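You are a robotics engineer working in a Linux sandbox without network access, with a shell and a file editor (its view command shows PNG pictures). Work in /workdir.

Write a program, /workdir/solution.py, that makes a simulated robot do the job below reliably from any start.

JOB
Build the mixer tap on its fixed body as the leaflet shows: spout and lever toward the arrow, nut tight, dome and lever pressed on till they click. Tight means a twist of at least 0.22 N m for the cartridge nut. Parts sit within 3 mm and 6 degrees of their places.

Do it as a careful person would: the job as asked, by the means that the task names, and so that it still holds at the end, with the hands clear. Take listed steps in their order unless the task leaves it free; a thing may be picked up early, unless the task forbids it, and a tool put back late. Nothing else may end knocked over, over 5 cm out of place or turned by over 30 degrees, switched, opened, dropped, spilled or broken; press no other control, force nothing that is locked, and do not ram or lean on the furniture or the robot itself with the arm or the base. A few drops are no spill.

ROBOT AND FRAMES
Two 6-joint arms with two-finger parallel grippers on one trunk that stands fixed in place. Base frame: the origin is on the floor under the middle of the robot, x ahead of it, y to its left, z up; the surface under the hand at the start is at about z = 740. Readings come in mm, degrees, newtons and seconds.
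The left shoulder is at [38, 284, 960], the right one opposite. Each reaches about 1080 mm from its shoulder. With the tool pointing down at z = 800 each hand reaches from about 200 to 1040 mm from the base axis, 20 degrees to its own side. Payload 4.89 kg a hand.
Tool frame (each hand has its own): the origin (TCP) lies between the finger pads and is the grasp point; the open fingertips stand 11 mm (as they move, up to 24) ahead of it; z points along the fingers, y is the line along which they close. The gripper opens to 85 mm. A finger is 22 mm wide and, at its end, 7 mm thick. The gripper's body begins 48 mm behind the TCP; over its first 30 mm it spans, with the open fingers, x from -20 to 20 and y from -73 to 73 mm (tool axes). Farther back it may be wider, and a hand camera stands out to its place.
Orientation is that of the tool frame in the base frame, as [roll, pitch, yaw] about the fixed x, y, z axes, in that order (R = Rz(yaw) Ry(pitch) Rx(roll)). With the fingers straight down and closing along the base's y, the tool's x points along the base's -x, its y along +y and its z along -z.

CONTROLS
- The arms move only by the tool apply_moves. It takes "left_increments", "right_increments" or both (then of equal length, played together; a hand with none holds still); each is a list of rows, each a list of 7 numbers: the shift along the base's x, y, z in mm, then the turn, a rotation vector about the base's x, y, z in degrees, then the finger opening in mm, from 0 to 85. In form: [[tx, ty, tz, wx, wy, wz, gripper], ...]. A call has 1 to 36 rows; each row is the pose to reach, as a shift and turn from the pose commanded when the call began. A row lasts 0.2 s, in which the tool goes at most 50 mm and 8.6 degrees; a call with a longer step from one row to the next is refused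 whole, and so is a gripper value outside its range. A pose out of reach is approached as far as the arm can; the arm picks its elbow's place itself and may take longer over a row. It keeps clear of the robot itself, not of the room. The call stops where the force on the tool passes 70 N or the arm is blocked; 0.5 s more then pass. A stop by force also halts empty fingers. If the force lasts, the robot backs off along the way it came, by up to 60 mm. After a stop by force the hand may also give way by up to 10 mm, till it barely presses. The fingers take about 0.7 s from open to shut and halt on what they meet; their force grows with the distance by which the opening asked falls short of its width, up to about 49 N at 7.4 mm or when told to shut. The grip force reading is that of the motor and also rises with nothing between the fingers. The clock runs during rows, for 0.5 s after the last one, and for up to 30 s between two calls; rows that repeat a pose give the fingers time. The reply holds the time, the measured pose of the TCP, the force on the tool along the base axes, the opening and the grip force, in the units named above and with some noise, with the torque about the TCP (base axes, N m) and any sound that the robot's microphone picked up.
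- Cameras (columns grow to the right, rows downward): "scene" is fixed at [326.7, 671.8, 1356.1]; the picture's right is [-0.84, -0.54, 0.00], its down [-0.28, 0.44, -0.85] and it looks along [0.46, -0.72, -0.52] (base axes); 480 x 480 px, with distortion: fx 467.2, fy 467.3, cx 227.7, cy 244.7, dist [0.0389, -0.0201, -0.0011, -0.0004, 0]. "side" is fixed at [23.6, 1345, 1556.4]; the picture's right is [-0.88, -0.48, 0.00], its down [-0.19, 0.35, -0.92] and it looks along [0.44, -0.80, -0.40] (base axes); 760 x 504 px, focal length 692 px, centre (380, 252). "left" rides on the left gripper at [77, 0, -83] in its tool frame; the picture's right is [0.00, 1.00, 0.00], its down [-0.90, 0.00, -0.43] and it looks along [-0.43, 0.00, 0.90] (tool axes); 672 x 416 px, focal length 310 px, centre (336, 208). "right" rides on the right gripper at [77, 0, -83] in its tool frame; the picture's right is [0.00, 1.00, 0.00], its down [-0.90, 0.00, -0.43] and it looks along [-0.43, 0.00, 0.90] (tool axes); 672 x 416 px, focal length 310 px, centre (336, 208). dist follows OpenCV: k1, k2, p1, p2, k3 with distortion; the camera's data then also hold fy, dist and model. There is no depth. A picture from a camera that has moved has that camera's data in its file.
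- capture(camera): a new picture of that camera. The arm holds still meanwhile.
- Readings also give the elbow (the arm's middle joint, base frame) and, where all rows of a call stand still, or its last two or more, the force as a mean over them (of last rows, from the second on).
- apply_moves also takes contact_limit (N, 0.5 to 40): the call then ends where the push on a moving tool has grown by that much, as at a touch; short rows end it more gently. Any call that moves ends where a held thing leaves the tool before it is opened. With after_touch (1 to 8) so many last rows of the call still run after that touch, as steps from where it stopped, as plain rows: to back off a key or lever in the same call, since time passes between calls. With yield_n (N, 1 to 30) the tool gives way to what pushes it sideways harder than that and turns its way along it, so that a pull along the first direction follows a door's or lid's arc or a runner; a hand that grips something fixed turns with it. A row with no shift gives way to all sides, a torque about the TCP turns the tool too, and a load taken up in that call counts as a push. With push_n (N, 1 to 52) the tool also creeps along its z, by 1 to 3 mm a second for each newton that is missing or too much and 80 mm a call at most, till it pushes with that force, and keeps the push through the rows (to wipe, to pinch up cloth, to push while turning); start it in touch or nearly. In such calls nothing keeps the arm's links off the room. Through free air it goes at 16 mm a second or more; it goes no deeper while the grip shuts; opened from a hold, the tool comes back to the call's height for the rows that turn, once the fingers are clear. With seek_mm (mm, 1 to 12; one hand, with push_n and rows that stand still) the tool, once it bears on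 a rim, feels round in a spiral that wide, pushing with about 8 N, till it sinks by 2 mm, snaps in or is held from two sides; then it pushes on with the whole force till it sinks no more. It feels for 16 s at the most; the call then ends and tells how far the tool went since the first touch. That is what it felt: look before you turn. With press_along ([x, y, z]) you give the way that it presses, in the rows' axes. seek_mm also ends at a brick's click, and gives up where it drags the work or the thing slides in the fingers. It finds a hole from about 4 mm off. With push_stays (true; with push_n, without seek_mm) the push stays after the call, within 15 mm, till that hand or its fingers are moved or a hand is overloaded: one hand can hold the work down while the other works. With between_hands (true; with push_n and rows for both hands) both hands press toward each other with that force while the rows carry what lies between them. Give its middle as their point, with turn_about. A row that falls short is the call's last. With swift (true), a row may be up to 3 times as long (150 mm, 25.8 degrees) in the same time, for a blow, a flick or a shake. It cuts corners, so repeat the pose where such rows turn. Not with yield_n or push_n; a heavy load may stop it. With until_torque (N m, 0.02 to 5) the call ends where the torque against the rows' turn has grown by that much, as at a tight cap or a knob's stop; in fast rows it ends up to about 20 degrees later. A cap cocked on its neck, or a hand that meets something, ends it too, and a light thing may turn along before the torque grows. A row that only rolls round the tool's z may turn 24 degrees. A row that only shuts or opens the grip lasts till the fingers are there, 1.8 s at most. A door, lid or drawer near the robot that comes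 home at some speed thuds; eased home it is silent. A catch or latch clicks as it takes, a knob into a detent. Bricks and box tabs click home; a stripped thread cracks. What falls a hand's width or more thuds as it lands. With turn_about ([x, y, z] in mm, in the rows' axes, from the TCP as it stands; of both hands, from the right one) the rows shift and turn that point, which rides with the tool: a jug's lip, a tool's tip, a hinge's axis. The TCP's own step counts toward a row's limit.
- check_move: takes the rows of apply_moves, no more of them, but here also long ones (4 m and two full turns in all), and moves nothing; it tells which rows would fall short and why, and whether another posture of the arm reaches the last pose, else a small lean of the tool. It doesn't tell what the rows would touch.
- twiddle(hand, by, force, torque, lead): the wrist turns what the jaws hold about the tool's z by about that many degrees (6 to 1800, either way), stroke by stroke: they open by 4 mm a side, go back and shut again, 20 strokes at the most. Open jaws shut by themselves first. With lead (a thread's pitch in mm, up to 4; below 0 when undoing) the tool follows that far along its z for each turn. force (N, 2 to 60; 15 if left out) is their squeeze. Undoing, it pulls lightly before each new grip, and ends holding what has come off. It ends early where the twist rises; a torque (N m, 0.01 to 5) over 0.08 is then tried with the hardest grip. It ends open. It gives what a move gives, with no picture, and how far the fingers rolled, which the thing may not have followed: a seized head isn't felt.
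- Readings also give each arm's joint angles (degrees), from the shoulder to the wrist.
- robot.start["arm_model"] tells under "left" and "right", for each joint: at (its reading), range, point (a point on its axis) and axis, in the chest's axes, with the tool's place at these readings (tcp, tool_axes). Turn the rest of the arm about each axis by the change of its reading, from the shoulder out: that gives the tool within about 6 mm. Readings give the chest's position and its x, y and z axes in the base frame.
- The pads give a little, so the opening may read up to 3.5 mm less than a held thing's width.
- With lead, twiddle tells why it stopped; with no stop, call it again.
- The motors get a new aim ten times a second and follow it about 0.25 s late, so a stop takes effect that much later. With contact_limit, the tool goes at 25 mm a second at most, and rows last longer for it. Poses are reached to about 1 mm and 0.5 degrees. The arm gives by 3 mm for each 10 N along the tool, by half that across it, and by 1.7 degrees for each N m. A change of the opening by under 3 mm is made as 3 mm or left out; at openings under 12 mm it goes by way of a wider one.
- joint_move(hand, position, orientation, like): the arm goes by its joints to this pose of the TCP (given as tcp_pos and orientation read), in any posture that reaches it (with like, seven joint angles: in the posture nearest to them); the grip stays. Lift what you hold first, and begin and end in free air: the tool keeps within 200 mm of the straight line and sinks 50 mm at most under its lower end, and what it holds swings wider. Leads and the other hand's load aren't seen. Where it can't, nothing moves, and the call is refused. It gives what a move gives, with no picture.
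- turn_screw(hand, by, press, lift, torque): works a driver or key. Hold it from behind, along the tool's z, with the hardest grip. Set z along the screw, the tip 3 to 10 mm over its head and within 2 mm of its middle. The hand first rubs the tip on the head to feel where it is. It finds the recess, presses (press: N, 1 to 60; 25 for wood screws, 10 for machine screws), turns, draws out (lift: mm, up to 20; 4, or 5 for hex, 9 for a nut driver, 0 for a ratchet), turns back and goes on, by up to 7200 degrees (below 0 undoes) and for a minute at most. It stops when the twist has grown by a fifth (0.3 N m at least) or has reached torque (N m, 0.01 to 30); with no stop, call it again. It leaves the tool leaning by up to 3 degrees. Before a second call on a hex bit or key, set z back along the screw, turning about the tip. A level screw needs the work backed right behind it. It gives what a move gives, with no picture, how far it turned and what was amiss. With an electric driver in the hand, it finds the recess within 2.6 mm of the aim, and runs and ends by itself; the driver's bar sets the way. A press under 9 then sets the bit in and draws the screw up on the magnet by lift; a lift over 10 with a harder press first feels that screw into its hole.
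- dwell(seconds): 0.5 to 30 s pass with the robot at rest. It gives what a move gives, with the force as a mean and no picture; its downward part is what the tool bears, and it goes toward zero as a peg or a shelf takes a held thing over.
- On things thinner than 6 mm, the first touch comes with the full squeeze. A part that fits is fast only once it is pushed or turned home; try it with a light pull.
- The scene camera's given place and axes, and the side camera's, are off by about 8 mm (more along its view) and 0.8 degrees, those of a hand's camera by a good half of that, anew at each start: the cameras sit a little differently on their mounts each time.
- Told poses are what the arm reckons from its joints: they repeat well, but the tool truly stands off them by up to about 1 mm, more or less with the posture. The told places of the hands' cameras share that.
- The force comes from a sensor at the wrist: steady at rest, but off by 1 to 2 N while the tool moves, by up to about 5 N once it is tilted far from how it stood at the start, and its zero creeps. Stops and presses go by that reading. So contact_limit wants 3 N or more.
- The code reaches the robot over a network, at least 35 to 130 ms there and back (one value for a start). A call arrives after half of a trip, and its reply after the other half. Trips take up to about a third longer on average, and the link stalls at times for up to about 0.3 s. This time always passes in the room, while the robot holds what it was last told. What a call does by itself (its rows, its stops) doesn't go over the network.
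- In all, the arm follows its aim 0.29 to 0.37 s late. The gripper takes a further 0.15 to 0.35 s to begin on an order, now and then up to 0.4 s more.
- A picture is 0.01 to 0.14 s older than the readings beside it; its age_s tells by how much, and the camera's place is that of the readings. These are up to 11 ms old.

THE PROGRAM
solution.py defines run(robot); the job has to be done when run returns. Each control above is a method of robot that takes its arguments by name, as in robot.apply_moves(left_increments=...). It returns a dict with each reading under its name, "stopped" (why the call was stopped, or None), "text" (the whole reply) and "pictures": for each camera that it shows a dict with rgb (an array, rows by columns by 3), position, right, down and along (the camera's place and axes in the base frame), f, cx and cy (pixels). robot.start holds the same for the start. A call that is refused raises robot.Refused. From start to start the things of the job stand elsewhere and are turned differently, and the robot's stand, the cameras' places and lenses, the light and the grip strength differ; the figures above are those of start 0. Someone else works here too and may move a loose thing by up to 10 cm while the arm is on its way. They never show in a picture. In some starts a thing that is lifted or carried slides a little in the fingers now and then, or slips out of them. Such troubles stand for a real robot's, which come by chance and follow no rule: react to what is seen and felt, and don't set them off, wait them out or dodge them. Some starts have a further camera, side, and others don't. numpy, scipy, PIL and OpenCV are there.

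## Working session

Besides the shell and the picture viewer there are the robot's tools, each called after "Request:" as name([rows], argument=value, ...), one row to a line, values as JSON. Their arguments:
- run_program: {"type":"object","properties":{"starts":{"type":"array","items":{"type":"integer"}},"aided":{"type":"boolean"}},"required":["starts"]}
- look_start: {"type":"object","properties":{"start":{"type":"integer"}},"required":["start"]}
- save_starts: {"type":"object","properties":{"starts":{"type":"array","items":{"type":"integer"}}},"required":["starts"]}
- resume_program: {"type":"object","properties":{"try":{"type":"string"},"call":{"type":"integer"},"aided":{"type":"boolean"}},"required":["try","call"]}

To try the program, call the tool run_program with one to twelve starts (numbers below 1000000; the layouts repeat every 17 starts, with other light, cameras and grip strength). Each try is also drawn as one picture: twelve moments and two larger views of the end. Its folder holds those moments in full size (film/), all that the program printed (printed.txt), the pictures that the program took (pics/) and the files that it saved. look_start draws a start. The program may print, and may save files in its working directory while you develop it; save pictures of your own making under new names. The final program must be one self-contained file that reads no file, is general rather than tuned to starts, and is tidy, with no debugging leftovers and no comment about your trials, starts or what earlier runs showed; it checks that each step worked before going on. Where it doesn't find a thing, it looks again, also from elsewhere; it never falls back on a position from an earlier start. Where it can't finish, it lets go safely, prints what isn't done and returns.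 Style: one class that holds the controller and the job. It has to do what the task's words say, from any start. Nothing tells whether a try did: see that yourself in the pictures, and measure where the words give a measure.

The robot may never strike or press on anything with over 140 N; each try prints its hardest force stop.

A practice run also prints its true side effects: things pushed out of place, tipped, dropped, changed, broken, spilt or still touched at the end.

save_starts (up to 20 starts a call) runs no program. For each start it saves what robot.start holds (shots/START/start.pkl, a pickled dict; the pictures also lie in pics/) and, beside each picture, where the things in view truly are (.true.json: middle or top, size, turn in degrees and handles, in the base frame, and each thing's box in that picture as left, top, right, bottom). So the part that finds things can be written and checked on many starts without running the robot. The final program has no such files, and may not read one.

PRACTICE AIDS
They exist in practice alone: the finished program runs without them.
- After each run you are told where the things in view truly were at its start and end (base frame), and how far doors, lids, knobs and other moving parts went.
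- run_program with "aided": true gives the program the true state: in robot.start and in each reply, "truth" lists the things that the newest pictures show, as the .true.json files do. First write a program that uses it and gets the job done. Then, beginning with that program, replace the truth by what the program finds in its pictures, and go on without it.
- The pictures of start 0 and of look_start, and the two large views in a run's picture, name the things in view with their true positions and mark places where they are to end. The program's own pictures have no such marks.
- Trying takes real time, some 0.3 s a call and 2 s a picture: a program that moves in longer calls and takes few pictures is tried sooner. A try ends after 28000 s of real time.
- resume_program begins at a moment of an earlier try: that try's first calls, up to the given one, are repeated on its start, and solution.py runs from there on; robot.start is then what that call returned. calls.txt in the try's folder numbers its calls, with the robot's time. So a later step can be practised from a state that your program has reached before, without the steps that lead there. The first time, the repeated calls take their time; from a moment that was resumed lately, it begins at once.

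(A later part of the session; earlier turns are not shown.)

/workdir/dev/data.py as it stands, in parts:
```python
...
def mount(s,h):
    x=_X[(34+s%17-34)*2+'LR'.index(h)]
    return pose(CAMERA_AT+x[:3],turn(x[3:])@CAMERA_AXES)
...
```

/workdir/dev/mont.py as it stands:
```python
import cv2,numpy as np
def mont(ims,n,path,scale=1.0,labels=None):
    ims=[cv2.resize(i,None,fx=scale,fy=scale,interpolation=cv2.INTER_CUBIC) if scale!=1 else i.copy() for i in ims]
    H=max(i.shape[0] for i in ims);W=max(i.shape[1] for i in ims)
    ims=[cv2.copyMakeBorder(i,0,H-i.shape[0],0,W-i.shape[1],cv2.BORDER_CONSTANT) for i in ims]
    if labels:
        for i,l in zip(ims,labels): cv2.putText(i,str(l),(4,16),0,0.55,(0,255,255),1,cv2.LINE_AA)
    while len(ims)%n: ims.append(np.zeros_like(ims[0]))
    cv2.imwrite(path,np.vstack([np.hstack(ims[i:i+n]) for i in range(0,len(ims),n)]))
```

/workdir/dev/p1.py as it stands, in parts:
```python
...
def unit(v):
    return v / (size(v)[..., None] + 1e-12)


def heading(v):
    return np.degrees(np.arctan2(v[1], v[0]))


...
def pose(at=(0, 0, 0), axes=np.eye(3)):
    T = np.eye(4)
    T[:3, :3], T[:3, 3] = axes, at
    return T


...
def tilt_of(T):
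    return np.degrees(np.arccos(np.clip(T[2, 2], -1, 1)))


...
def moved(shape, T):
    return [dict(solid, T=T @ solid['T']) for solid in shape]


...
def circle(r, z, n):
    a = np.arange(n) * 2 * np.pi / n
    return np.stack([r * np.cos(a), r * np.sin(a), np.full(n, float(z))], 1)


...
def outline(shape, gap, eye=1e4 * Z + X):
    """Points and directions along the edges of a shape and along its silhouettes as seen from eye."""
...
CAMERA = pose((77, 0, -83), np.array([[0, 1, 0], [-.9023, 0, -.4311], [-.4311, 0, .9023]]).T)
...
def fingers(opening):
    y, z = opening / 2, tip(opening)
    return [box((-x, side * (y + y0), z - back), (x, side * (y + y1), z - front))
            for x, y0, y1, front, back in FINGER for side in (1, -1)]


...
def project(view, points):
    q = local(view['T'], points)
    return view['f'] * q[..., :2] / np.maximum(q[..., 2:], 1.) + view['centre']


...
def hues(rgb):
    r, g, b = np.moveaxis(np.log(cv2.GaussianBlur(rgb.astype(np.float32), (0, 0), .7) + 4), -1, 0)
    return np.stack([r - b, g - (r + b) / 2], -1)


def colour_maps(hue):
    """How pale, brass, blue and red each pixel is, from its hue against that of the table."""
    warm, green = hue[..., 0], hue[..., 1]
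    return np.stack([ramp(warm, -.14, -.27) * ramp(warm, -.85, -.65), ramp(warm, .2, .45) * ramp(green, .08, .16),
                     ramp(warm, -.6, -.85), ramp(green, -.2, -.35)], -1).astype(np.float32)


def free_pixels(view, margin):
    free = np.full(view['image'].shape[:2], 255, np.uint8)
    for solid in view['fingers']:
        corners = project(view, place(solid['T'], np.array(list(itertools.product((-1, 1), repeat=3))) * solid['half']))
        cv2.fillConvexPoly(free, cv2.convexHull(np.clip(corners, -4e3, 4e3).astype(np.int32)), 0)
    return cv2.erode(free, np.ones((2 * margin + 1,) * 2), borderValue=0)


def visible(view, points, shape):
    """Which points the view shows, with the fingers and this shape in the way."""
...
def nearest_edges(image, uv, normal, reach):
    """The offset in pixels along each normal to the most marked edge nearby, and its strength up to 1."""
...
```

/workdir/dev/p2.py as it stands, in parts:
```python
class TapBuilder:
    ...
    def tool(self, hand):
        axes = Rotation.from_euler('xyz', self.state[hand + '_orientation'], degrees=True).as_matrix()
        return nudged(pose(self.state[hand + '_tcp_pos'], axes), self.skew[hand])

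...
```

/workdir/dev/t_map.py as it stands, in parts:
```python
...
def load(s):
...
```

Request:
run_program(starts=[52,51])

```text
start 52: the program ran to its end; ended at 1926 s after 1110 calls; force stops 0; side effects: none; picture: runs/019_start52/film.png
truly, at the start (base frame, mm): base ring middle [571.0, 41.0, 765.0], turned -111.0 degrees; slip ring middle [541.0, -39.0, 763.0], turned -111.0 degrees; slip ring middle [511.0, -118.0, 763.0], turned -111.0 degrees; swivel spout middle [588.0, 330.0, 787.0], turned -177.0 degrees; tap cartridge middle [693.0, 64.0, 775.0], turned 72.0 degrees; cartridge nut middle [786.0, -84.0, 748.0], turned -174.0 degrees; dome cover middle [793.0, 89.0, 754.0], turned 25.0 degrees; tap lever middle [827.0, 290.0, 759.0], turned 6.0 degrees; spout peg middle [710.0, 550.0, 775.0], turned -90.0 degrees; ring rest middle [541.0, -39.0, 750.0], turned -111.0 degrees
truly, at the end (base frame, mm): base ring middle [675.0, 220.0, 782.0], turned -170.0 degrees; slip ring middle [675.0, 220.0, 788.0], turned 179.0 degrees; slip ring middle [675.0, 220.0, 842.0], turned 179.0 degrees; swivel spout middle [675.0, 300.0, 835.0], turned -90.0 degrees; tap cartridge middle [675.0, 219.0, 868.0], turned -1.0 degrees; cartridge nut middle [499.0, 219.0, 748.0], turned 45.0 degrees; dome cover middle [793.0, 89.0, 754.0], turned 25.0 degrees; tap lever middle [827.0, 290.0, 759.0], turned 6.0 degrees; spout peg middle [710.0, 550.0, 775.0], turned -90.0 degrees
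ged by as much as w
   force [-0.4  0.9  4.1] z 883.8
   measure_hold x1 pic[206] q0.66 d[ 0.02 -0.1  -0.03  0.   -0.26  0.62] -> (1.0,0.2,23.6|t0.8 y14.0)
   lower False left 5.5 at (675.5,221.9,859.5|t1.2 y166.3)
present ('nut',) [1074] t=1867 cpu=208
   measure_hold x1 pic[207] q0.73 d[ 0.05  0.04  0.    0.    0.75 -0.31] -> (1.1,0.3,23.6|t1.5 y13.7)
   measure_tap x1 pic[207] q0.37 d[-0.03  0.33 -0.    0.    0.    0.  ] -> (675.1,222.2,778.0|t0.0 y90.1)
   measure_hold x1 pic[208] q0.74 d[ 0.08  0.04 -0.14  0.    0.07 -0.28] -> (1.2,0.3,23.5|t1.6 y13.4)
   measure_tap x1 pic[207, 208] q0.41 d[ 0.08 -0.12 -0.   -0.    0.    0.  ] -> (675.2,222.1,778.0|t0.0 y90.1)
   force [ 0.4 -0.9  0. ] z 926.7
   [1083] left {'contact_limit': 5} [674.9, 219.8, 884.1] F[-0.9, -0.6, 1.7] w49.1   stopped in row 14 (left hand): the force on the tool changed by as much as 
   force [-1.4  0.3  4.9] z 884.0
   [1086] left {'contact_limit': 5} [674.9, 219.7, 884.0] F[-0.6, -0.6, 1.4] w49.1   stopped in row 3 (left hand): the force on the tool changed by as much as w
   force [-1.7  0.   4.8] z 884.0
   [1089] left {'contact_limit': 5} [675.0, 219.6, 884.0] F[-0.4, -0.3, 1.5] w49.1   stopped in row 2 (left hand): the force on the tool changed by as much as w
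   force [-1.4  0.4  5. ] z 884.0
   [1092] left {'contact_limit': 5} [675.1, 219.6, 883.9] F[0.1, -0.5, 1.2] w49.1   stopped in row 2 (left hand): the force on the tool changed by as much as w
   force [-0.7 -0.2  4.9] z 883.9
   [1095] left {'contact_limit': 5} [675.2, 219.5, 883.9] F[-0.2, -0.7, 1.6] w49.1   stopped in row 3 (left hand): the force on the tool changed by as much as w
   force [-0.8 -0.1  4.9] z 883.9
   [1098] left {'contact_limit': 5} [675.3, 219.5, 883.9] F[0.5, 0.0, 1.0] w49.1   stopped in row 3 (left hand): the force on the tool changed by as much as w
   force [-0.8  0.4  4.7] z 883.9
   measure_hold x1 pic[209] q0.64 d[ 0.04 -0.09  0.    0.   -0.09  0.45] -> (1.2,0.2,23.5|t1.5 y13.9)
   lower False left 5.9 at (675.7,220.5,859.9|t0.5 y165.8)
Trying again: the nut does not go on.
put_down () [1101] t=1904 cpu=209
   measure_hold x1 pic[210] q0.75 d[-0.03  0.01 -0.05  0.    0.06 -0.3 ] -> (1.2,0.2,23.4|t1.6 y13.6)
   [1107] left {'contact_limit': 4} [499.8, 218.9, 764.5] F[-0.2, -0.6, 0.5] w49.1   stopped in row 8 (left hand): the force on the tool changed by as much as w
   down (500.5,219.8,764.1|t1.6 y179.7) (480.3,-450.3,1029.9|t0.4 y-179.9)
Not done: nut
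END t=1926 cpu=210 pics=210 troubles=5

start 51: the program ran to its end; ended at 630 s after 257 calls; force stops 0; side effects: none; picture: runs/019_start51/film.png
truly, at the start (base frame, mm): base ring middle [801.0, -38.0, 765.0], turned -85.0 degrees; slip ring middle [808.0, -123.0, 763.0], turned -85.0 degrees; slip ring middle [815.0, -208.0, 763.0], turned -85.0 degrees; swivel spout middle [689.0, 205.0, 782.0], turned 110.0 degrees; tap cartridge middle [676.0, -70.0, 775.0], turned 139.0 degrees; cartridge nut middle [927.0, -81.0, 748.0], turned 172.0 degrees; dome cover middle [923.0, 13.0, 754.0], turned -92.0 degrees; tap lever middle [888.0, 281.0, 759.0], turned 149.0 degrees
truly, at the end (base frame, mm): base ring middle [775.0, 120.0, 782.0], turned -4.0 degrees; slip ring middle [775.0, 120.0, 788.0], turned -90.0 degrees; slip ring middle [815.0, -208.0, 763.0], turned -85.0 degrees; swivel spout middle [731.0, 144.0, 805.0], turned 98.0 degrees; tap cartridge middle [676.0, -70.0, 775.0], turned 139.0 degrees; cartridge nut middle [927.0, -81.0, 748.0], turned 172.0 degrees; dome cover middle [923.0, 13.0, 754.0], turned -92.0 degrees; tap lever middle [888.0, 281.0, 759.0], turned 149.0 degrees; spout peg middle [810.0, 450.0, 775.0], turned -90.0 degrees
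[29] q0.72 d[-0.31  0.05 -0.   -0.    0.   -0.  ] -> (774.8,118.5,778.0|t0.0 y90.6)
   measure_hold x1 pic[30] q0.72 d[-0.1   0.02  0.09  0.   -0.05  0.  ] -> (0.2,-0.1,20.9|t0.2 y-180.0)
   measure_tap x1 pic[29, 30] q0.74 d[ 0.07 -0.02 -0.   -0.    0.   -0.  ] -> (774.9,118.4,778.0|t0.0 y90.6)
   force [0.8 0.5 0. ] z 893.2
   measure_hold x1 pic[31] q0.70 d[ 0.47 -0.29 -0.04  0.   -0.33  0.  ] -> (0.6,-0.4,20.9|t0.5 y-180.0)
   lower True left -0.5 at (774.4,117.7,798.6|t0.6 y-0.1)
   measure_tap x1 pic[32] q0.71 d[ 0.23  0.05 -0.   -0.   -0.    0.  ] -> (775.1,118.5,778.0|t0.0 y90.6)
   best_fit x2 pic[32] q0.71 d[-0.    0.   -6.89 -0.   -0.   -0.  ] -> (775.1,118.5,784.1|t0.0 y-0.0)
   ON TAP lower slip ring [-1.89 -0.  ]
take ('spout',) [114] t=256 cpu=54
   plan left (661.5,278.8,780.5|t5.1 y110.5) direct=True
   follow_up x1 pic[33] q0.62 d[ 0.39  0.31  0.21 -0.04  0.02 -0.79] -> (660.6,282.3,742.5|t5.1 y-70.3)
   colour 0.74
   follow_up x1 pic[34] q0.68 d[-0.33  0.5   0.73 -0.16 -0.15  0.  ] -> (660.2,282.8,743.2|t4.9 y-70.3)
   colour 0.70
   shut w52.9
present ('spout',) [123] t=272 cpu=55
   [125] left {} [705.3, 206.3, 865.9] F[-0.1, -0.6, -0.9] w43.3   stopped in row 15 (left hand): the held thing left the tool; the commanded 
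Trying again: the spout left the fingers.
map_table () [125] t=278 cpu=55
   body (775.1,118.5,778.0|t0.0 y90.6) upper slip ring(815.0,-207.3,761.0|t0.0 y-0.0) nut(926.6,-80.3,740.0|t0.0 y21.1) lever(850.2,302.5,740.0|t0.0 y-31.4) dome(923.5,13.6,740.0|t0.0 y0.0) cartridge(674.8,-71.1,740.0|t0.0 y-152.0) spout(1003.1,-52.6,747.7|t18.2 y92.2)
take ('spout',) [170] t=371 cpu=84
Trying again: no hand has room at the spout.
map_table () [170] t=371 cpu=85
   body (775.1,118.5,778.0|t0.0 y90.6) upper slip ring(814.8,-207.5,761.0|t0.0 y0.0) nut(926.4,-80.4,740.0|t0.0 y21.4) lever(850.3,302.5,740.0|t0.0 y-31.1) cartridge(674.6,-71.3,740.0|t0.0 y151.2) dome(923.2,13.3,740.0|t0.0 y0.0) spout(998.0,50.2,748.6|t18.2 y83.0)
take ('spout',) [212] t=482 cpu=117
Trying again: no hand has room at the spout.
map_table () [212] t=482 cpu=117
   body (775.1,118.5,778.0|t0.0 y90.6) upper slip ring(815.0,-207.3,761.0|t0.0 y-0.0) nut(926.7,-80.3,740.0|t0.0 y-5.7) lever(850.2,302.4,740.0|t0.0 y-31.1) dome(923.3,13.6,740.0|t0.0 y0.0) cartridge(674.8,-71.3,740.0|t0.0 y-153.1) spout(999.7,25.2,748.8|t18.1 y86.7)
take ('spout',) [254] t=596 cpu=151
Trying again: no hand has room at the spout.
Not done: spout
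END t=630 cpu=151 pics=85 troubles=4
```

```bash
cd /workdir; cut -c1-170 runs/019_start52/printed.txt | head -150
```

```text
map_table () [0] t=0 cpu=0
   body (676.1,220.6,778.0|t0.0 y90.1) lower slip ring(541.3,-37.8,761.0|t0.0 y-0.0) upper slip ring(510.9,-117.4,761.0|t0.0 y-0.0) nut(786.2,-83.4,740.0|t0.0 y4.2) base 
take ('base ring',) [40] t=84 cpu=51
   plan left (571.3,41.4,777.6|t0.0 y-120.0) direct=True
   follow_up x1 pic[18] q0.59 d[0.73 0.47 0.   0.   0.   0.  ] -> (572.1,41.9,761.0|t0.0 y0.0)
   colour 0.91
   follow_up x1 pic[19] q0.58 d[-0.04  0.05  0.01  0.   -0.   -0.01] -> (572.0,41.9,761.0|t0.0 y-0.0)
   colour 0.90
   shut w58.1
present ('base ring',) [49] t=132 cpu=52
   measure_hold x1 pic[20] q0.68 d[-0.04  0.34 -0.02  0.   -1.45  0.05] -> (-0.0,0.3,16.6|t1.4 y-119.9)
   measure_tap x1 pic[20] q0.57 d[-0.21  0.28  0.    0.   -0.   -0.  ] -> (675.9,220.9,778.0|t0.0 y90.1)
   measure_hold x1 pic[21] q0.72 d[ 0.08  0.05 -0.06 -0.   -0.03 -0.05] -> (0.0,0.4,16.5|t1.5 y-120.0)
   measure_tap x1 pic[20, 21] q0.64 d[ 0.05 -0.08 -0.   -0.    0.   -0.  ] -> (676.0,220.8,778.0|t0.0 y90.1)
   force [ 0.  -0.1 -0.9] z 890.0
   measure_hold x1 pic[22] q0.67 d[ 0.12 -0.12  0.01 -0.    1.01  0.01] -> (0.2,0.3,16.5|t0.5 y-120.0)
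   lower True left 0.2 at (675.5,220.3,803.7|t1.3 y-59.9)
   measure_tap x1 pic[23] q0.68 d[ 0.3   0.05 -0.    0.   -0.   -0.  ] -> (676.3,220.9,778.0|t0.0 y90.1)
   best_fit x2 pic[23] q0.68 d[-0.    0.01 -0.37 -0.   -0.   -0.  ] -> (676.3,220.9,777.6|t0.0 y-60.0)
   ON TAP base ring [-0.37 -0.  ]
take ('lower slip ring',) [65] t=159 cpu=53
   plan left (541.3,-37.8,778.4|t0.0 y-110.0) direct=True
   follow_up x1 pic[24] q0.60 d[ 0.76  0.43  0.    0.   -0.    0.  ] -> (542.1,-37.4,761.0|t0.0 y0.0)
   colour 0.98
   follow_up x1 pic[25] q0.65 d[-0.06 -0.34  0.    0.   -0.   -0.  ] -> (542.0,-37.7,761.0|t0.0 y-0.0)
   colour 0.98
   shut w52.9
present ('lower slip ring',) [73] t=174 cpu=54
   measure_hold x1 pic[26] q0.67 d[ 1.12  0.41  0.06  0.   -0.96  0.04] -> (1.1,0.4,17.5|t1.0 y-110.0)
   measure_tap x1 pic[26] q0.72 d[-0.39 -0.06  0.    0.    0.   -0.  ] -> (675.9,220.8,778.0|t0.0 y90.1)
   measure_hold x1 pic[27] q0.62 d[-0.29 -0.13  0.09 -0.    0.65 -0.  ] -> (0.8,0.3,17.6|t0.3 y-110.0)
   measure_tap x1 pic[26, 27] q0.72 d[ 0.04 -0.05  0.    0.    0.   -0.  ] -> (675.9,220.7,778.0|t0.0 y90.1)
   force [-0.3  0.1  0.2] z 890.7
   measure_hold x1 pic[28] q0.72 d[ 1.02  0.15 -0.05 -0.    2.51  0.06] -> (1.8,0.4,17.5|t2.2 y-109.9)
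   lower True left 0.3 at (675.1,220.6,802.8|t2.6 y-70.3)
   measure_tap x1 pic[29] q0.66 d[ 0.45 -0.11 -0.   -0.   -0.   -0.  ] -> (676.4,220.6,778.0|t0.0 y90.1)
   best_fit x2 pic[29] q0.64 d[-0.   -0.01 -7.03  0.    0.   -0.  ] -> (676.4,220.6,784.0|t0.0 y-70.1)
   ON TAP lower slip ring [-2.03 -0.  ]
take ('spout',) [89] t=200 cpu=55
   plan left (509.6,328.1,778.2|t0.7 y-177.5) direct=True
   follow_up x1 pic[30] q0.53 d[-0.3  -0.57  0.12  0.09 -0.12  0.14] -> (508.9,327.7,739.9|t0.6 y2.7)
   colour 0.88
   follow_up x1 pic[31] q0.62 d[-0.29  0.05  0.77  0.04 -0.01 -0.24] -> (508.6,327.7,740.6|t0.6 y2.4)
   colour 0.73
   shut w52.9
present ('spout',) [98] t=216 cpu=56
   best_fit x28 pic[32] q0.27 d[ 1.27  0.11  0.09  0.    1.43 -0.24] -> (1.3,0.1,42.5|t13.4 y179.8)
Trying again: the spout does not lie right in the fingers.
put_down () [101] t=222 cpu=64
   best_fit x28 pic[33] q0.26 d[ 0.6   0.19  0.09 -0.    2.7   0.08] -> (4.6,0.2,42.5|t14.7 y-179.9)
   [106] left {'contact_limit': 4} [499.1, 271.4, 786.9] F[-0.1, 0.6, 1.3] w52.9   stopped in row 7 (left hand): the force on the tool changed by as much as w
   down (499.8,271.9,786.8|t18.2 y-89.8) (480.2,-449.8,1030.1|t0.2 y-179.8)
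map_table () [107] t=244 cpu=68
   body (676.4,220.6,778.0|t0.0 y90.1) upper slip ring(511.1,-117.2,761.0|t0.0 y-0.0) nut(786.4,-83.5,740.0|t0.0 y2.2) spout(500.1,261.2,748.1|t18.5 y89.9) dome(794.0,90.
take ('spout',) [150] t=334 cpu=98
   plan left (499.8,273.3,784.5|t18.5 y-90.1) direct=True
   follow_up x1 pic[51] q0.56 d[ 0.09 -0.28  0.14  0.05  0.12  0.61] -> (500.1,260.9,748.2|t18.4 y90.6)
   colour 0.52
   follow_up x1 pic[52] q0.62 d[-0.83 -0.15  0.74  0.05 -0.04 -1.05] -> (499.3,260.7,749.0|t18.4 y89.5)
   colour 0.49
   shut w52.9
present ('spout',) [160] t=379 cpu=99
   measure_hold x1 pic[53] q0.68 d[ 0.95  0.37  0.05 -0.    0.01 -0.63] -> (0.9,0.4,38.5|t0.0 y179.4)
   measure_tap x1 pic[53] q0.63 d[-0.92 -0.05 -0.    0.    0.   -0.  ] -> (675.5,220.6,778.0|t0.0 y90.1)
   measure_hold x1 pic[54] q0.67 d[ 0.1   0.06  0.03 -0.01  0.12  0.6 ] -> (1.0,0.4,38.5|t0.1 y180.0)
   measure_tap x1 pic[53, 54] q0.64 d[ 0.04  0.   -0.    0.   -0.   -0.  ] -> (675.5,220.6,778.0|t0.0 y90.1)
   force [ 0.8 -0.3 -3.7] z 910.9
   [168] left {'contact_limit': 5} [675.1, 220.4, 863.0] F[-0.1, -0.9, -4.4] w52.9   stopped in row 15 (left hand): the force on the tool changed by as much as 
   force [-2.  -3.3 -3.4] z 861.3
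   [172] left {'contact_limit': 5} [675.1, 220.4, 852.3] F[-0.6, -0.8, -3.8] w52.9   stopped in row 5 (left hand): the force on the tool changed by as much as w
   force [ 1.  -2.9 -2.4] z 850.9
   [176] left {'contact_limit': 5} [675.0, 220.1, 840.9] F[0.1, -0.3, -4.3] w52.9   stopped in row 5 (left hand): the force on the tool changed by as much as w
   force [-0.1 -1.2 -3.7] z 839.1
   [179] left {'contact_limit': 5} [675.1, 220.2, 830.1] F[-0.1, -0.8, -2.1] w52.9   stopped in row 4 (left hand): the force on the tool changed by as much as w
   force [-0.1 -0.9  0.1] z 830.0
   measure_hold x1 pic[55] q0.65 d[ 1.57 -0.2   0.04 -0.    1.79  0.48] -> (2.6,0.2,38.5|t1.9 y-179.6)
   lower True left 1.3 at (675.9,218.4,791.4|t1.6 y89.3)
   measure_tap x1 pic[56] q0.63 d[ 0.79  0.1   0.   -0.    0.   -0.  ] -> (676.3,220.7,778.0|t0.0 y90.1)
   best_fit x2 pic[56] q0.38 d[-0.01  0.   -1.29  0.01  0.    0.42] -> (676.3,220.7,788.7|t0.0 y90.5)
   ON TAP spout [-1.29  0.42]
take ('upper slip ring',) [189] t=425 cpu=101
   plan left (511.1,-117.2,778.4|t0.0 y-110.0) direct=True
   follow_up x1 pic[57] q0.59 d[ 1.07  0.24  0.    0.   -0.   -0.  ] -> (512.1,-117.0,761.0|t0.0 y-0.0)
   colour 0.98
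   follow_up x1 pic[58] q0.65 d[-0.08 -0.25  0.01  0.01 -0.   -0.01] -> (512.1,-117.2,761.0|t0.0 y-0.0)
   colour 0.98
   shut w53.2
present ('upper slip ring',) [198] t=442 cpu=102
   measure_hold x1 pic[59] q0.69 d[-0.01  0.36  0.05  0.   -0.75  0.02] -> (-0.0,0.4,17.5|t0.7 y-110.0)
   measure_tap x1 pic[59] q0.63 d[-0.07  0.02  0.   -0.   -0.   -0.  ] -> (676.2,220.7,778.0|t0.0 y90.1)
   measure_hold x1 pic[60] q0.60 d[-0.26 -0.07  0.06 -0.    0.52 -0.01] -> (-0.3,0.3,17.5|t0.2 y-110.0)
   measure_tap x1 pic[59, 60] q0.62 d[-0.03  0.03 -0.   -0.   -0.   -0.  ] -> (676.2,220.7,778.0|t0.0 y90.1)
   force [ 0.  -0.5 -0.1] z 891.0
   measure_hold x1 pic[61] q0.69 d[ 0.5   0.28 -0.01  0.    0.67 -0.  ] -> (0.2,0.6,17.5|t0.4 y-110.0)
   lower True left 0.4 at (675.3,220.9,844.8|t0.5 y-69.8)
   measure_tap x1 pic[62] q0.60 d[ 0.18 -0.14 -0.   -0.   -0.   -0.  ] -> (676.4,220.6,778.0|t0.0 y90.1)
   best_fit x2 pic[62] q0.72 d[-0.    0.   -0.76 -0.    0.   -0.01] -> (676.4,220.6,839.3|t0.0 y-70.0)
   ON TAP upper slip ring [-0.76 -0.01]
take ('cartridge',) [215] t=468 cpu=103
   plan left (692.2,65.4,817.8|t0.0 y-96.5) direct=True
   best_fit x4 pic[63, 64, 65] q0.68 d[ 0.26 -0.26 -0.    0.   -0.    6.38] -> (692.5,65.1,740.0|t0.0 y-23.1)
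   colour 0.90
   lug -0.41
   lug -0.05
   lug -0.73
   lug 0.13
   plan left (692.5,65.1,817.8|t0.0 y-113.1) direct=True
   follow_up x1 pic[66] q0.66 d[-0.27  0.37 -0.    0.   -0.    2.47] -> (692.2,65.5,740.0|t0.0 y-110.6)
   colour 0.83
   follow_up x1 pic[67] q0.60 d[-0.17 -0.45  0.   -0.   -0.    1.35] -> (692.0,65.1,740.0|t0.0 y-109.3)
   colour 0.82
   shut w8.9
present ('cartridge',) [231] t=498 cpu=105
   measure_hold x1 pic[68] q0.66 d[-0.98  0.15  0.01 -0.01 -0.65 -0.58] -> (-1.0,0.1,77.8|t0.6 y-0.6)
   measure_tap x1 pic[68] q0.57 d[-0.25  0.57  0.   -0.   -0.    0.  ] -> (676.1,221.2,778.0|t0.0 y90.1)
   measure_hold x1 pic[69] q0.65 d[ 0.42 -0.07 -0.02 -0.    0.37 -1.05] -> (-0.6,0.1,77.8|t0.3 y-1.6)
   measure_tap x1 pic[68, 69] q0.62 d[ 0.02 -0.07  0.    0.    0.    0.  ] -> (676.1,221.1,778.0|t0.0 y90.1)
   force [ 0.8 -0.8 -0.7] z 949.9
   measure_hold x1 pic[70] q0.56 d[ 0.1   0.12 -0.01 -0.   -0.7  -0.86] -> (-0.5,0.2,77.8|t1.0 y-2.5)
   lower True left 0.2 at (675.9,220.7,841.2|t0.8 y-178.9)
   [241] left {'push_n': 16} [675.2, 219.7, 914.3] F[-3.3, 0.4, 13.9] w8.9   
   [242] left {'push_n': 16} [675.2, 219.8, 914.2] F[-2.2, -0.8, 15.7] w8.9   
   [243] left {'push_n': 25} [675.3, 219.8, 911.8] F[-6.3, 1.6, 24.3] w8.9   
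   [244] left {'push_n': 25} [675.3, 219.8, 911.8] F[-6.7, 1.6, 24.3] w8.9   
   [245] left {'push_n': 34} [675.3, 220.2, 911.5] F[-6.5, 3.7, 32.2] w8.9   
   [246] left {'push_n': 43} [676.0, 220.4, 910.1] F[-8.7, 4.8, 43.4] w8.9   
   [247] left {'push_n': 43} [676.0, 220.4, 910.0] F[-8.8, 4.8, 42.6] w8.9   
   [248] left {'push_n': 52} [676.0, 220.5, 910.0] F[-10.3, 5.1, 51.9] w8.9   
   force [-10.3   5.2  51.8] z 910.0
   measure_tap x1 pic[71] q0.38 d[-0.98  0.23 -0.   -0.   -0.    0.  ] -> (675.2,221.3,778.0|t0.0 y90.1)
   best_fit x2 pic[71] q0.34 d[ 0.    0.01  0.14 -0.02  0.   -2.51] -> (675.2,221.3,827.2|t0.0 y177.6)
   ON TAP cartridge [ 5.14 -2.51]
take ('nut',) [256] t=545 cpu=106
   plan left (786.4,-83.5,763.9|t0.0 y-132.8) direct=True
   best_fit x2 pic[72] q0.65 d[ 0.5   0.38  0.   -0.   -0.    1.44] -> (786.9,-83.1,740.0|t0.0 y3.6)
   colour 0.97
   plan left (786.9,-83.1,763.9|t0.0 y-131.4) direct=True
   follow_up x1 pic[73] q0.65 d[-0.01  0.2   0.   -0.    0.    1.54] -> (786.9,-82.9,740.0|t0.0 y5.2)
   colour 0.98
   follow_up x1 pic[74] q0.72 d[-0.01 -0.07  0.01  0.   -0.    1.23] -> (786.8,-83.0,740.0|t0.0 y6.4)
   colour 0.97
   shut w49.1
present ('nut',) [267] t=564 cpu=107
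   measure_hold x1 pic[75] q0.68 d[ 0.29  0.37 -0.02 -0.   -0.65  0.25] -> (0.3,0.4,23.9|t0.7 y-134.7)
   measure_tap x1 pic[75] q0.38 d[-0.1   0.59 -0.    0.   -0.    0.  ] -> (675.1,221.9,778.0|t0.0 y90.1)
   measure_hold x1 pic[76] q0.74 d[ 0.26 -0.01 -0.14 -0.    0.58  0.75] -> (0.5,0.4,23.7|t0.1 y-134.0)
   measure_tap x1 pic[75, 76] q0.41 d[ 0.01 -0.11 -0.   -0.   -0.   -0.  ] -> (675.1,221.8,778.0|t0.0 y90.1)
   force [-0.3 -0.3 -0.7] z 926.4
   [276] left {'contact_limit': 5} [675.2, 220.6, 884.3] F[-0.9, 0.0, 0.7] w49.1   stopped in row 14 (left hand): the force on the tool changed by as much as 
   force [-1.3  0.1  4.5] z 884.2
```

View /workdir/runs/019_start51/film.png

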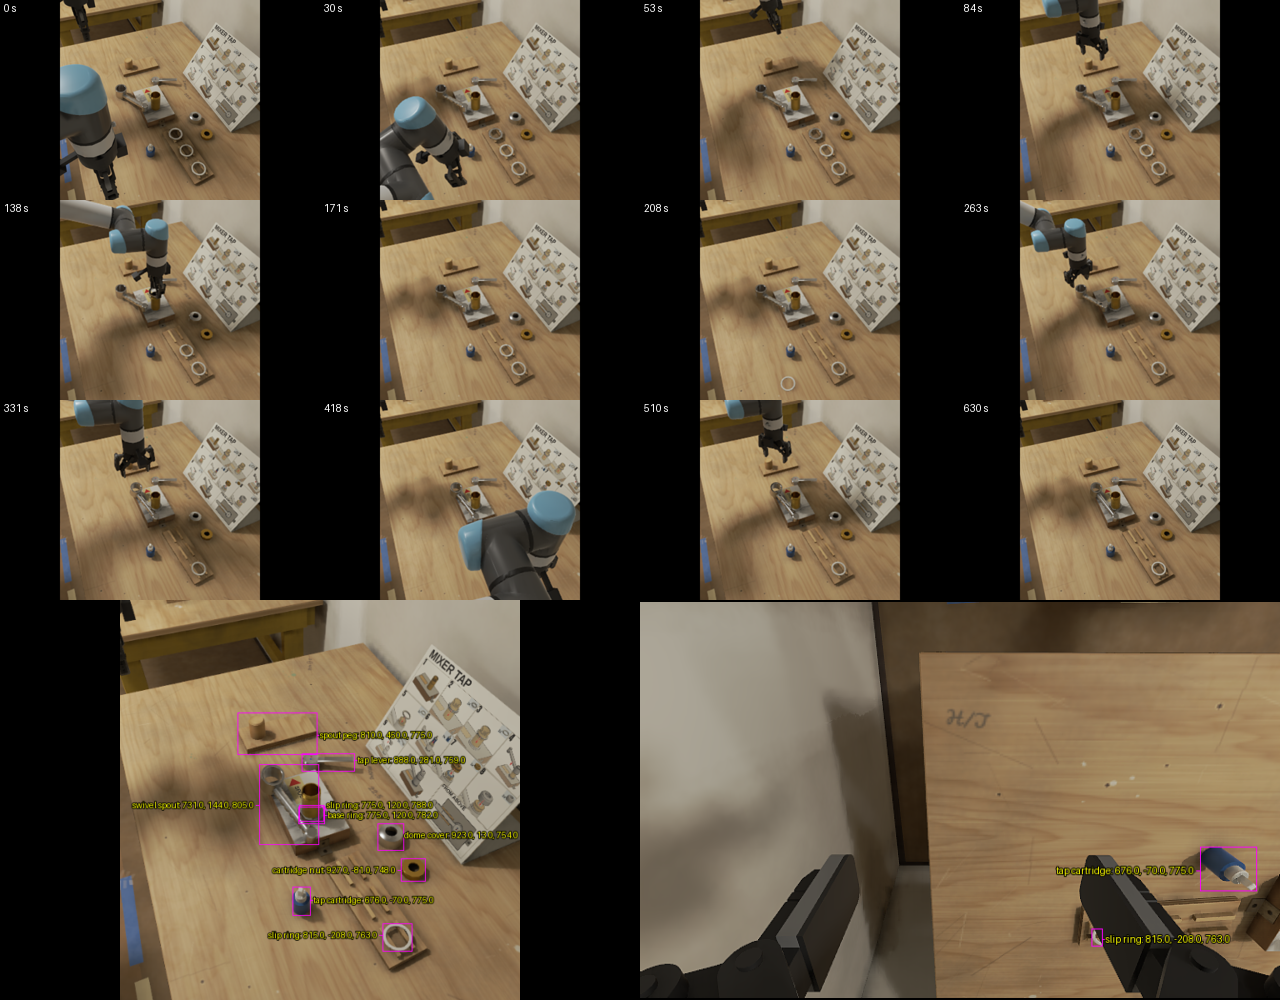

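```bash
cd /workdir/dev; cat > lg.py <<'EOF'
import sys,time,pickle,glob,json
exec(open('/workdir/dev/p1.py').read()+open('/workdir/dev/p1b.py').read())
from mont import mont
np.set_printoptions(suppress=True, linewidth=200, precision=2)
def P(T): return f"({T[0,3]:.1f},{T[1,3]:.1f},{T[2,3]:.1f}|t{tilt_of(T) if T[2,2]>0 else 180-tilt_of(T):.1f} y{heading(T[:3,0]):.1f})"
class Run:
    def __init__(s,tag):
        s.d=glob.glob(f'/workdir/runs/{tag}')[0] if '_' in tag else sorted(glob.glob(f'/workdir/runs/*_start{tag}'))[-1]
        D=pickle.load(open(s.d+'/log.pkl','rb')); s.log,s.mount,s.wood=D['log'],D['mount'],D['wood']
        s.pics=[p for p in sorted(glob.glob(s.d+'/pics/*.png'),key=lambda p:int(p.split('/')[-1].split('_')[0])) if not p.split('/')[-1].startswith('000_')]
    def rgb(s,n): return cv2.imread(s.pics[n-1])[:,:,::-1]
    def view(s,v):
        rgb=s.rgb(v['n']); v=dict(v,rgb=rgb,image=np.sqrt(rgb.astype(np.float32)/255+.02),colours=colour_maps(hues(rgb)-v['wood']))
        v['free']=free_pixels(dict(v,fingers=v['fingers'][:8]),5); return v
    def raw(s,n,w=85):
        j=json.load(open(s.pics[n-1][:-3]+'json')); h='left' if 'left' in s.pics[n-1].split('/')[-1] else 'right'
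        U,_,V=np.linalg.svd(np.array([j[a] for a in('right','down','along')]).T); tool=pose(j['position'],U@V)@inv(CAMERA)
        return s.view(dict(n=n,tool=tool,T=tool@s.mount[h],f=j['f'],centre=np.array([j['cx'],j['cy']])-.5,fingers=moved(fingers(w),tool),wood=s.wood[h]))
    def best(s,n,who=None):
        c=[e for e in s.log if e['views'][-1]['n']==n and (who is None or who in e['who'])]
        return max(c,key=lambda e:e['q'])
def overlay(v,shape,T,others=(),scale=2,pad=25,dots=True):
    sh=moved(shape,T); eye=v['T'][:3,3]; pts,al=outline(sh,2,eye); k=visible(v,pts,sh+list(others)); pts,al=pts[k],al[k]
    uv=project(v,pts if len(pts) else T[None,:3,3]); lo=np.maximum(uv.min(0)-pad,0).astype(int); hi=(uv.max(0)+pad).astype(int)
    im=cv2.resize((255*(v['rgb'][lo[1]:hi[1],lo[0]:hi[0],::-1]/255.)**.8).astype(np.uint8),None,fx=scale,fy=scale,interpolation=cv2.INTER_CUBIC)
    if dots and len(pts):
        nr=unit(project(v,pts+.1*al)-uv)[:,::-1]*(1,-1); o,c=nearest_edges(v['image'],uv,nr,1.5)
        for p,oo,cc in zip(uv,o,c):
            q=((p-lo+.5)*scale-.5)*4; cv2.circle(im,(int(q[0]),int(q[1])),4,(0,255,0) if abs(oo)<.7 and cc>.4 else (0,0,255),-1,cv2.LINE_AA,2)
    return im
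if __name__=='__main__':
    # lg.py START scale ncols  n[:who] | rN ...
    ims=[];lab=[]; r=Run(sys.argv[1]); sc=float(sys.argv[2])
    for a in sys.argv[4:]:
        if a[0]=='s': r=Run(a[1:]); continue
        if a[0]=='r': ims.append(cv2.resize(r.rgb(int(a[1:]))[:,:,::-1],None,fx=sc/2,fy=sc/2)); lab.append(a); continue
        n,_,who=a.partition(':'); e=r.best(int(n),who or None)
        for v in e['views']: ims.append(overlay(r.view(v),e['shape'],e['T'],e['others'],sc)); lab.append(f"{v['n']} q{e['q']:.2f}")
    mont(ims,int(sys.argv[3]),'/tmp/a.png',1,lab)
EOF
python lg.py 52 2 3 r31 r32 r53 65; sed -n 95,102p ../runs/019_start52/calls.txt | cut -c1-250;  sed -n 122,127p ../runs/019_start51/calls.txt | cut -c1-250
```

```text
95 212.4 s apply_moves
96 212.5 s capture
97 213.9 s apply_moves
98 215.8 s apply_moves
99 218.1 s apply_moves
100 221.8 s apply_moves
101 221.9 s capture
102 230.6 s apply_moves
122 269.8 s apply_moves
123 271.8 s apply_moves
124 274.6 s apply_moves
125 278.0 s apply_moves
126 279.4 s apply_moves
127 283.9 s apply_moves
```

View /tmp/a.png

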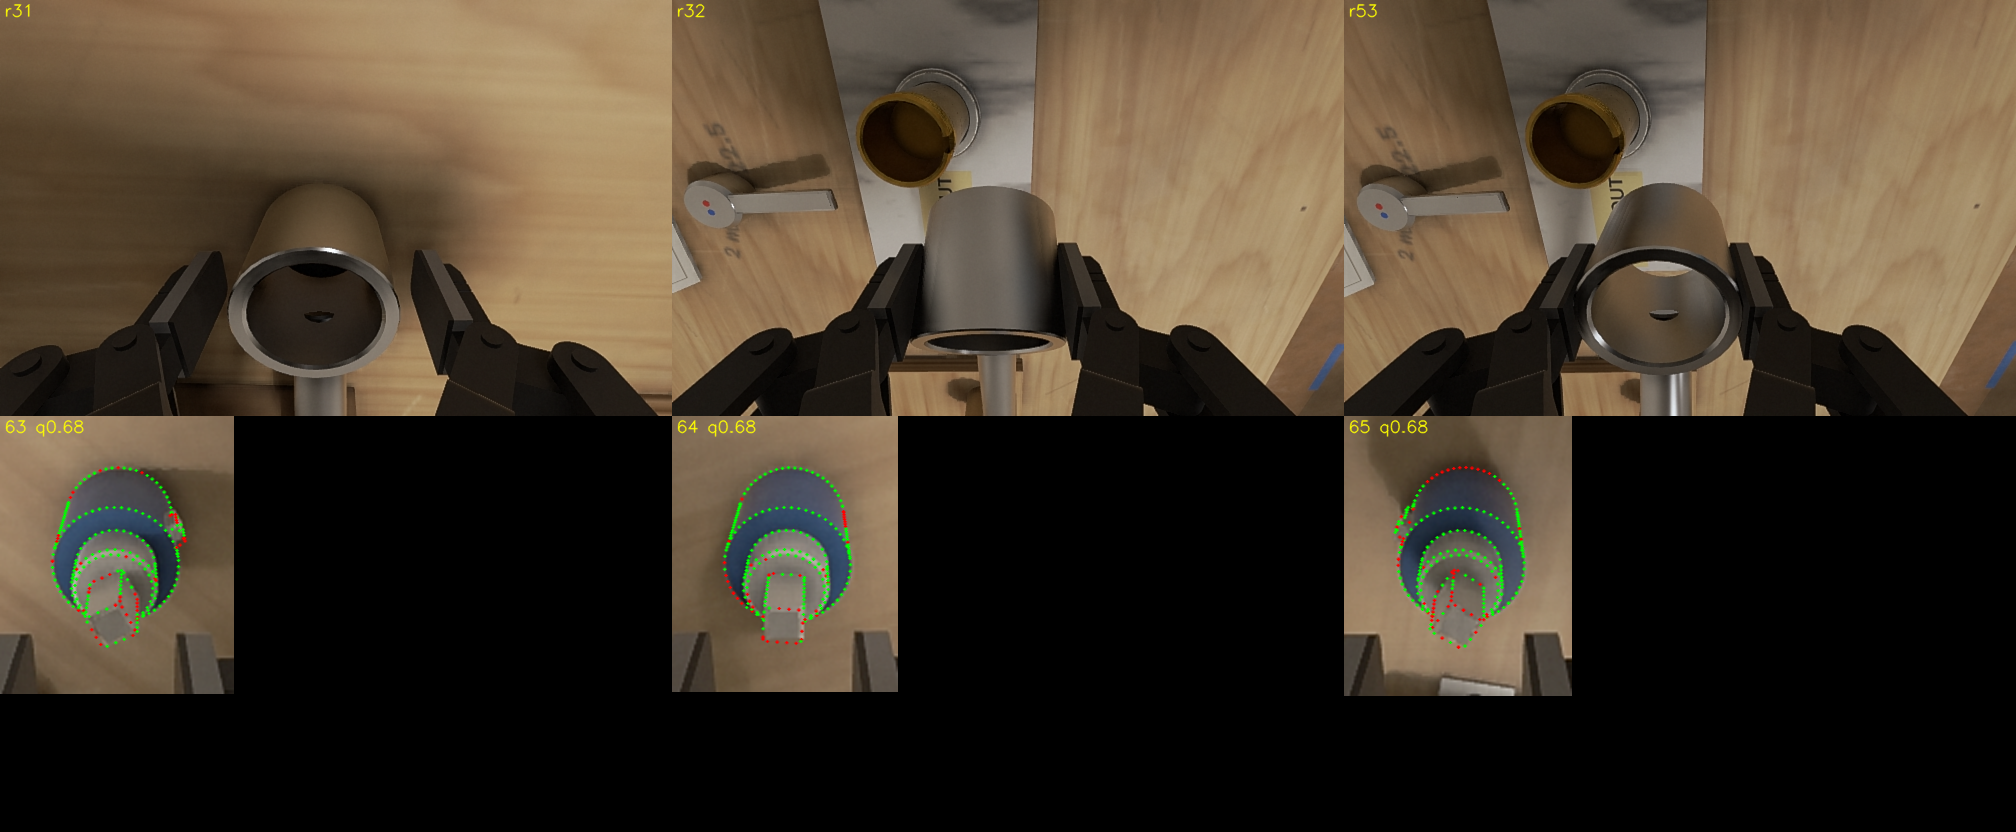

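```bash
cd /workdir/dev; python - <<'EOF'
from lg import *
r=Run('52'); ims=[]
for n in (63,65,66,67,68,69):
    e=r.best(n if n>65 else 65); v=r.view([v for v in e['views'] if v['n']==n][0]) if n not in(68,69) else None
    if v is None: e=r.best(n,'hold'); v=r.view(e['views'][0])
    ims.append(overlay(v,e['shape'],e['T'],e['others'],3,12,False))
mont(ims,6,'/tmp/a.png')
EOF
```

```text
(no output)
```

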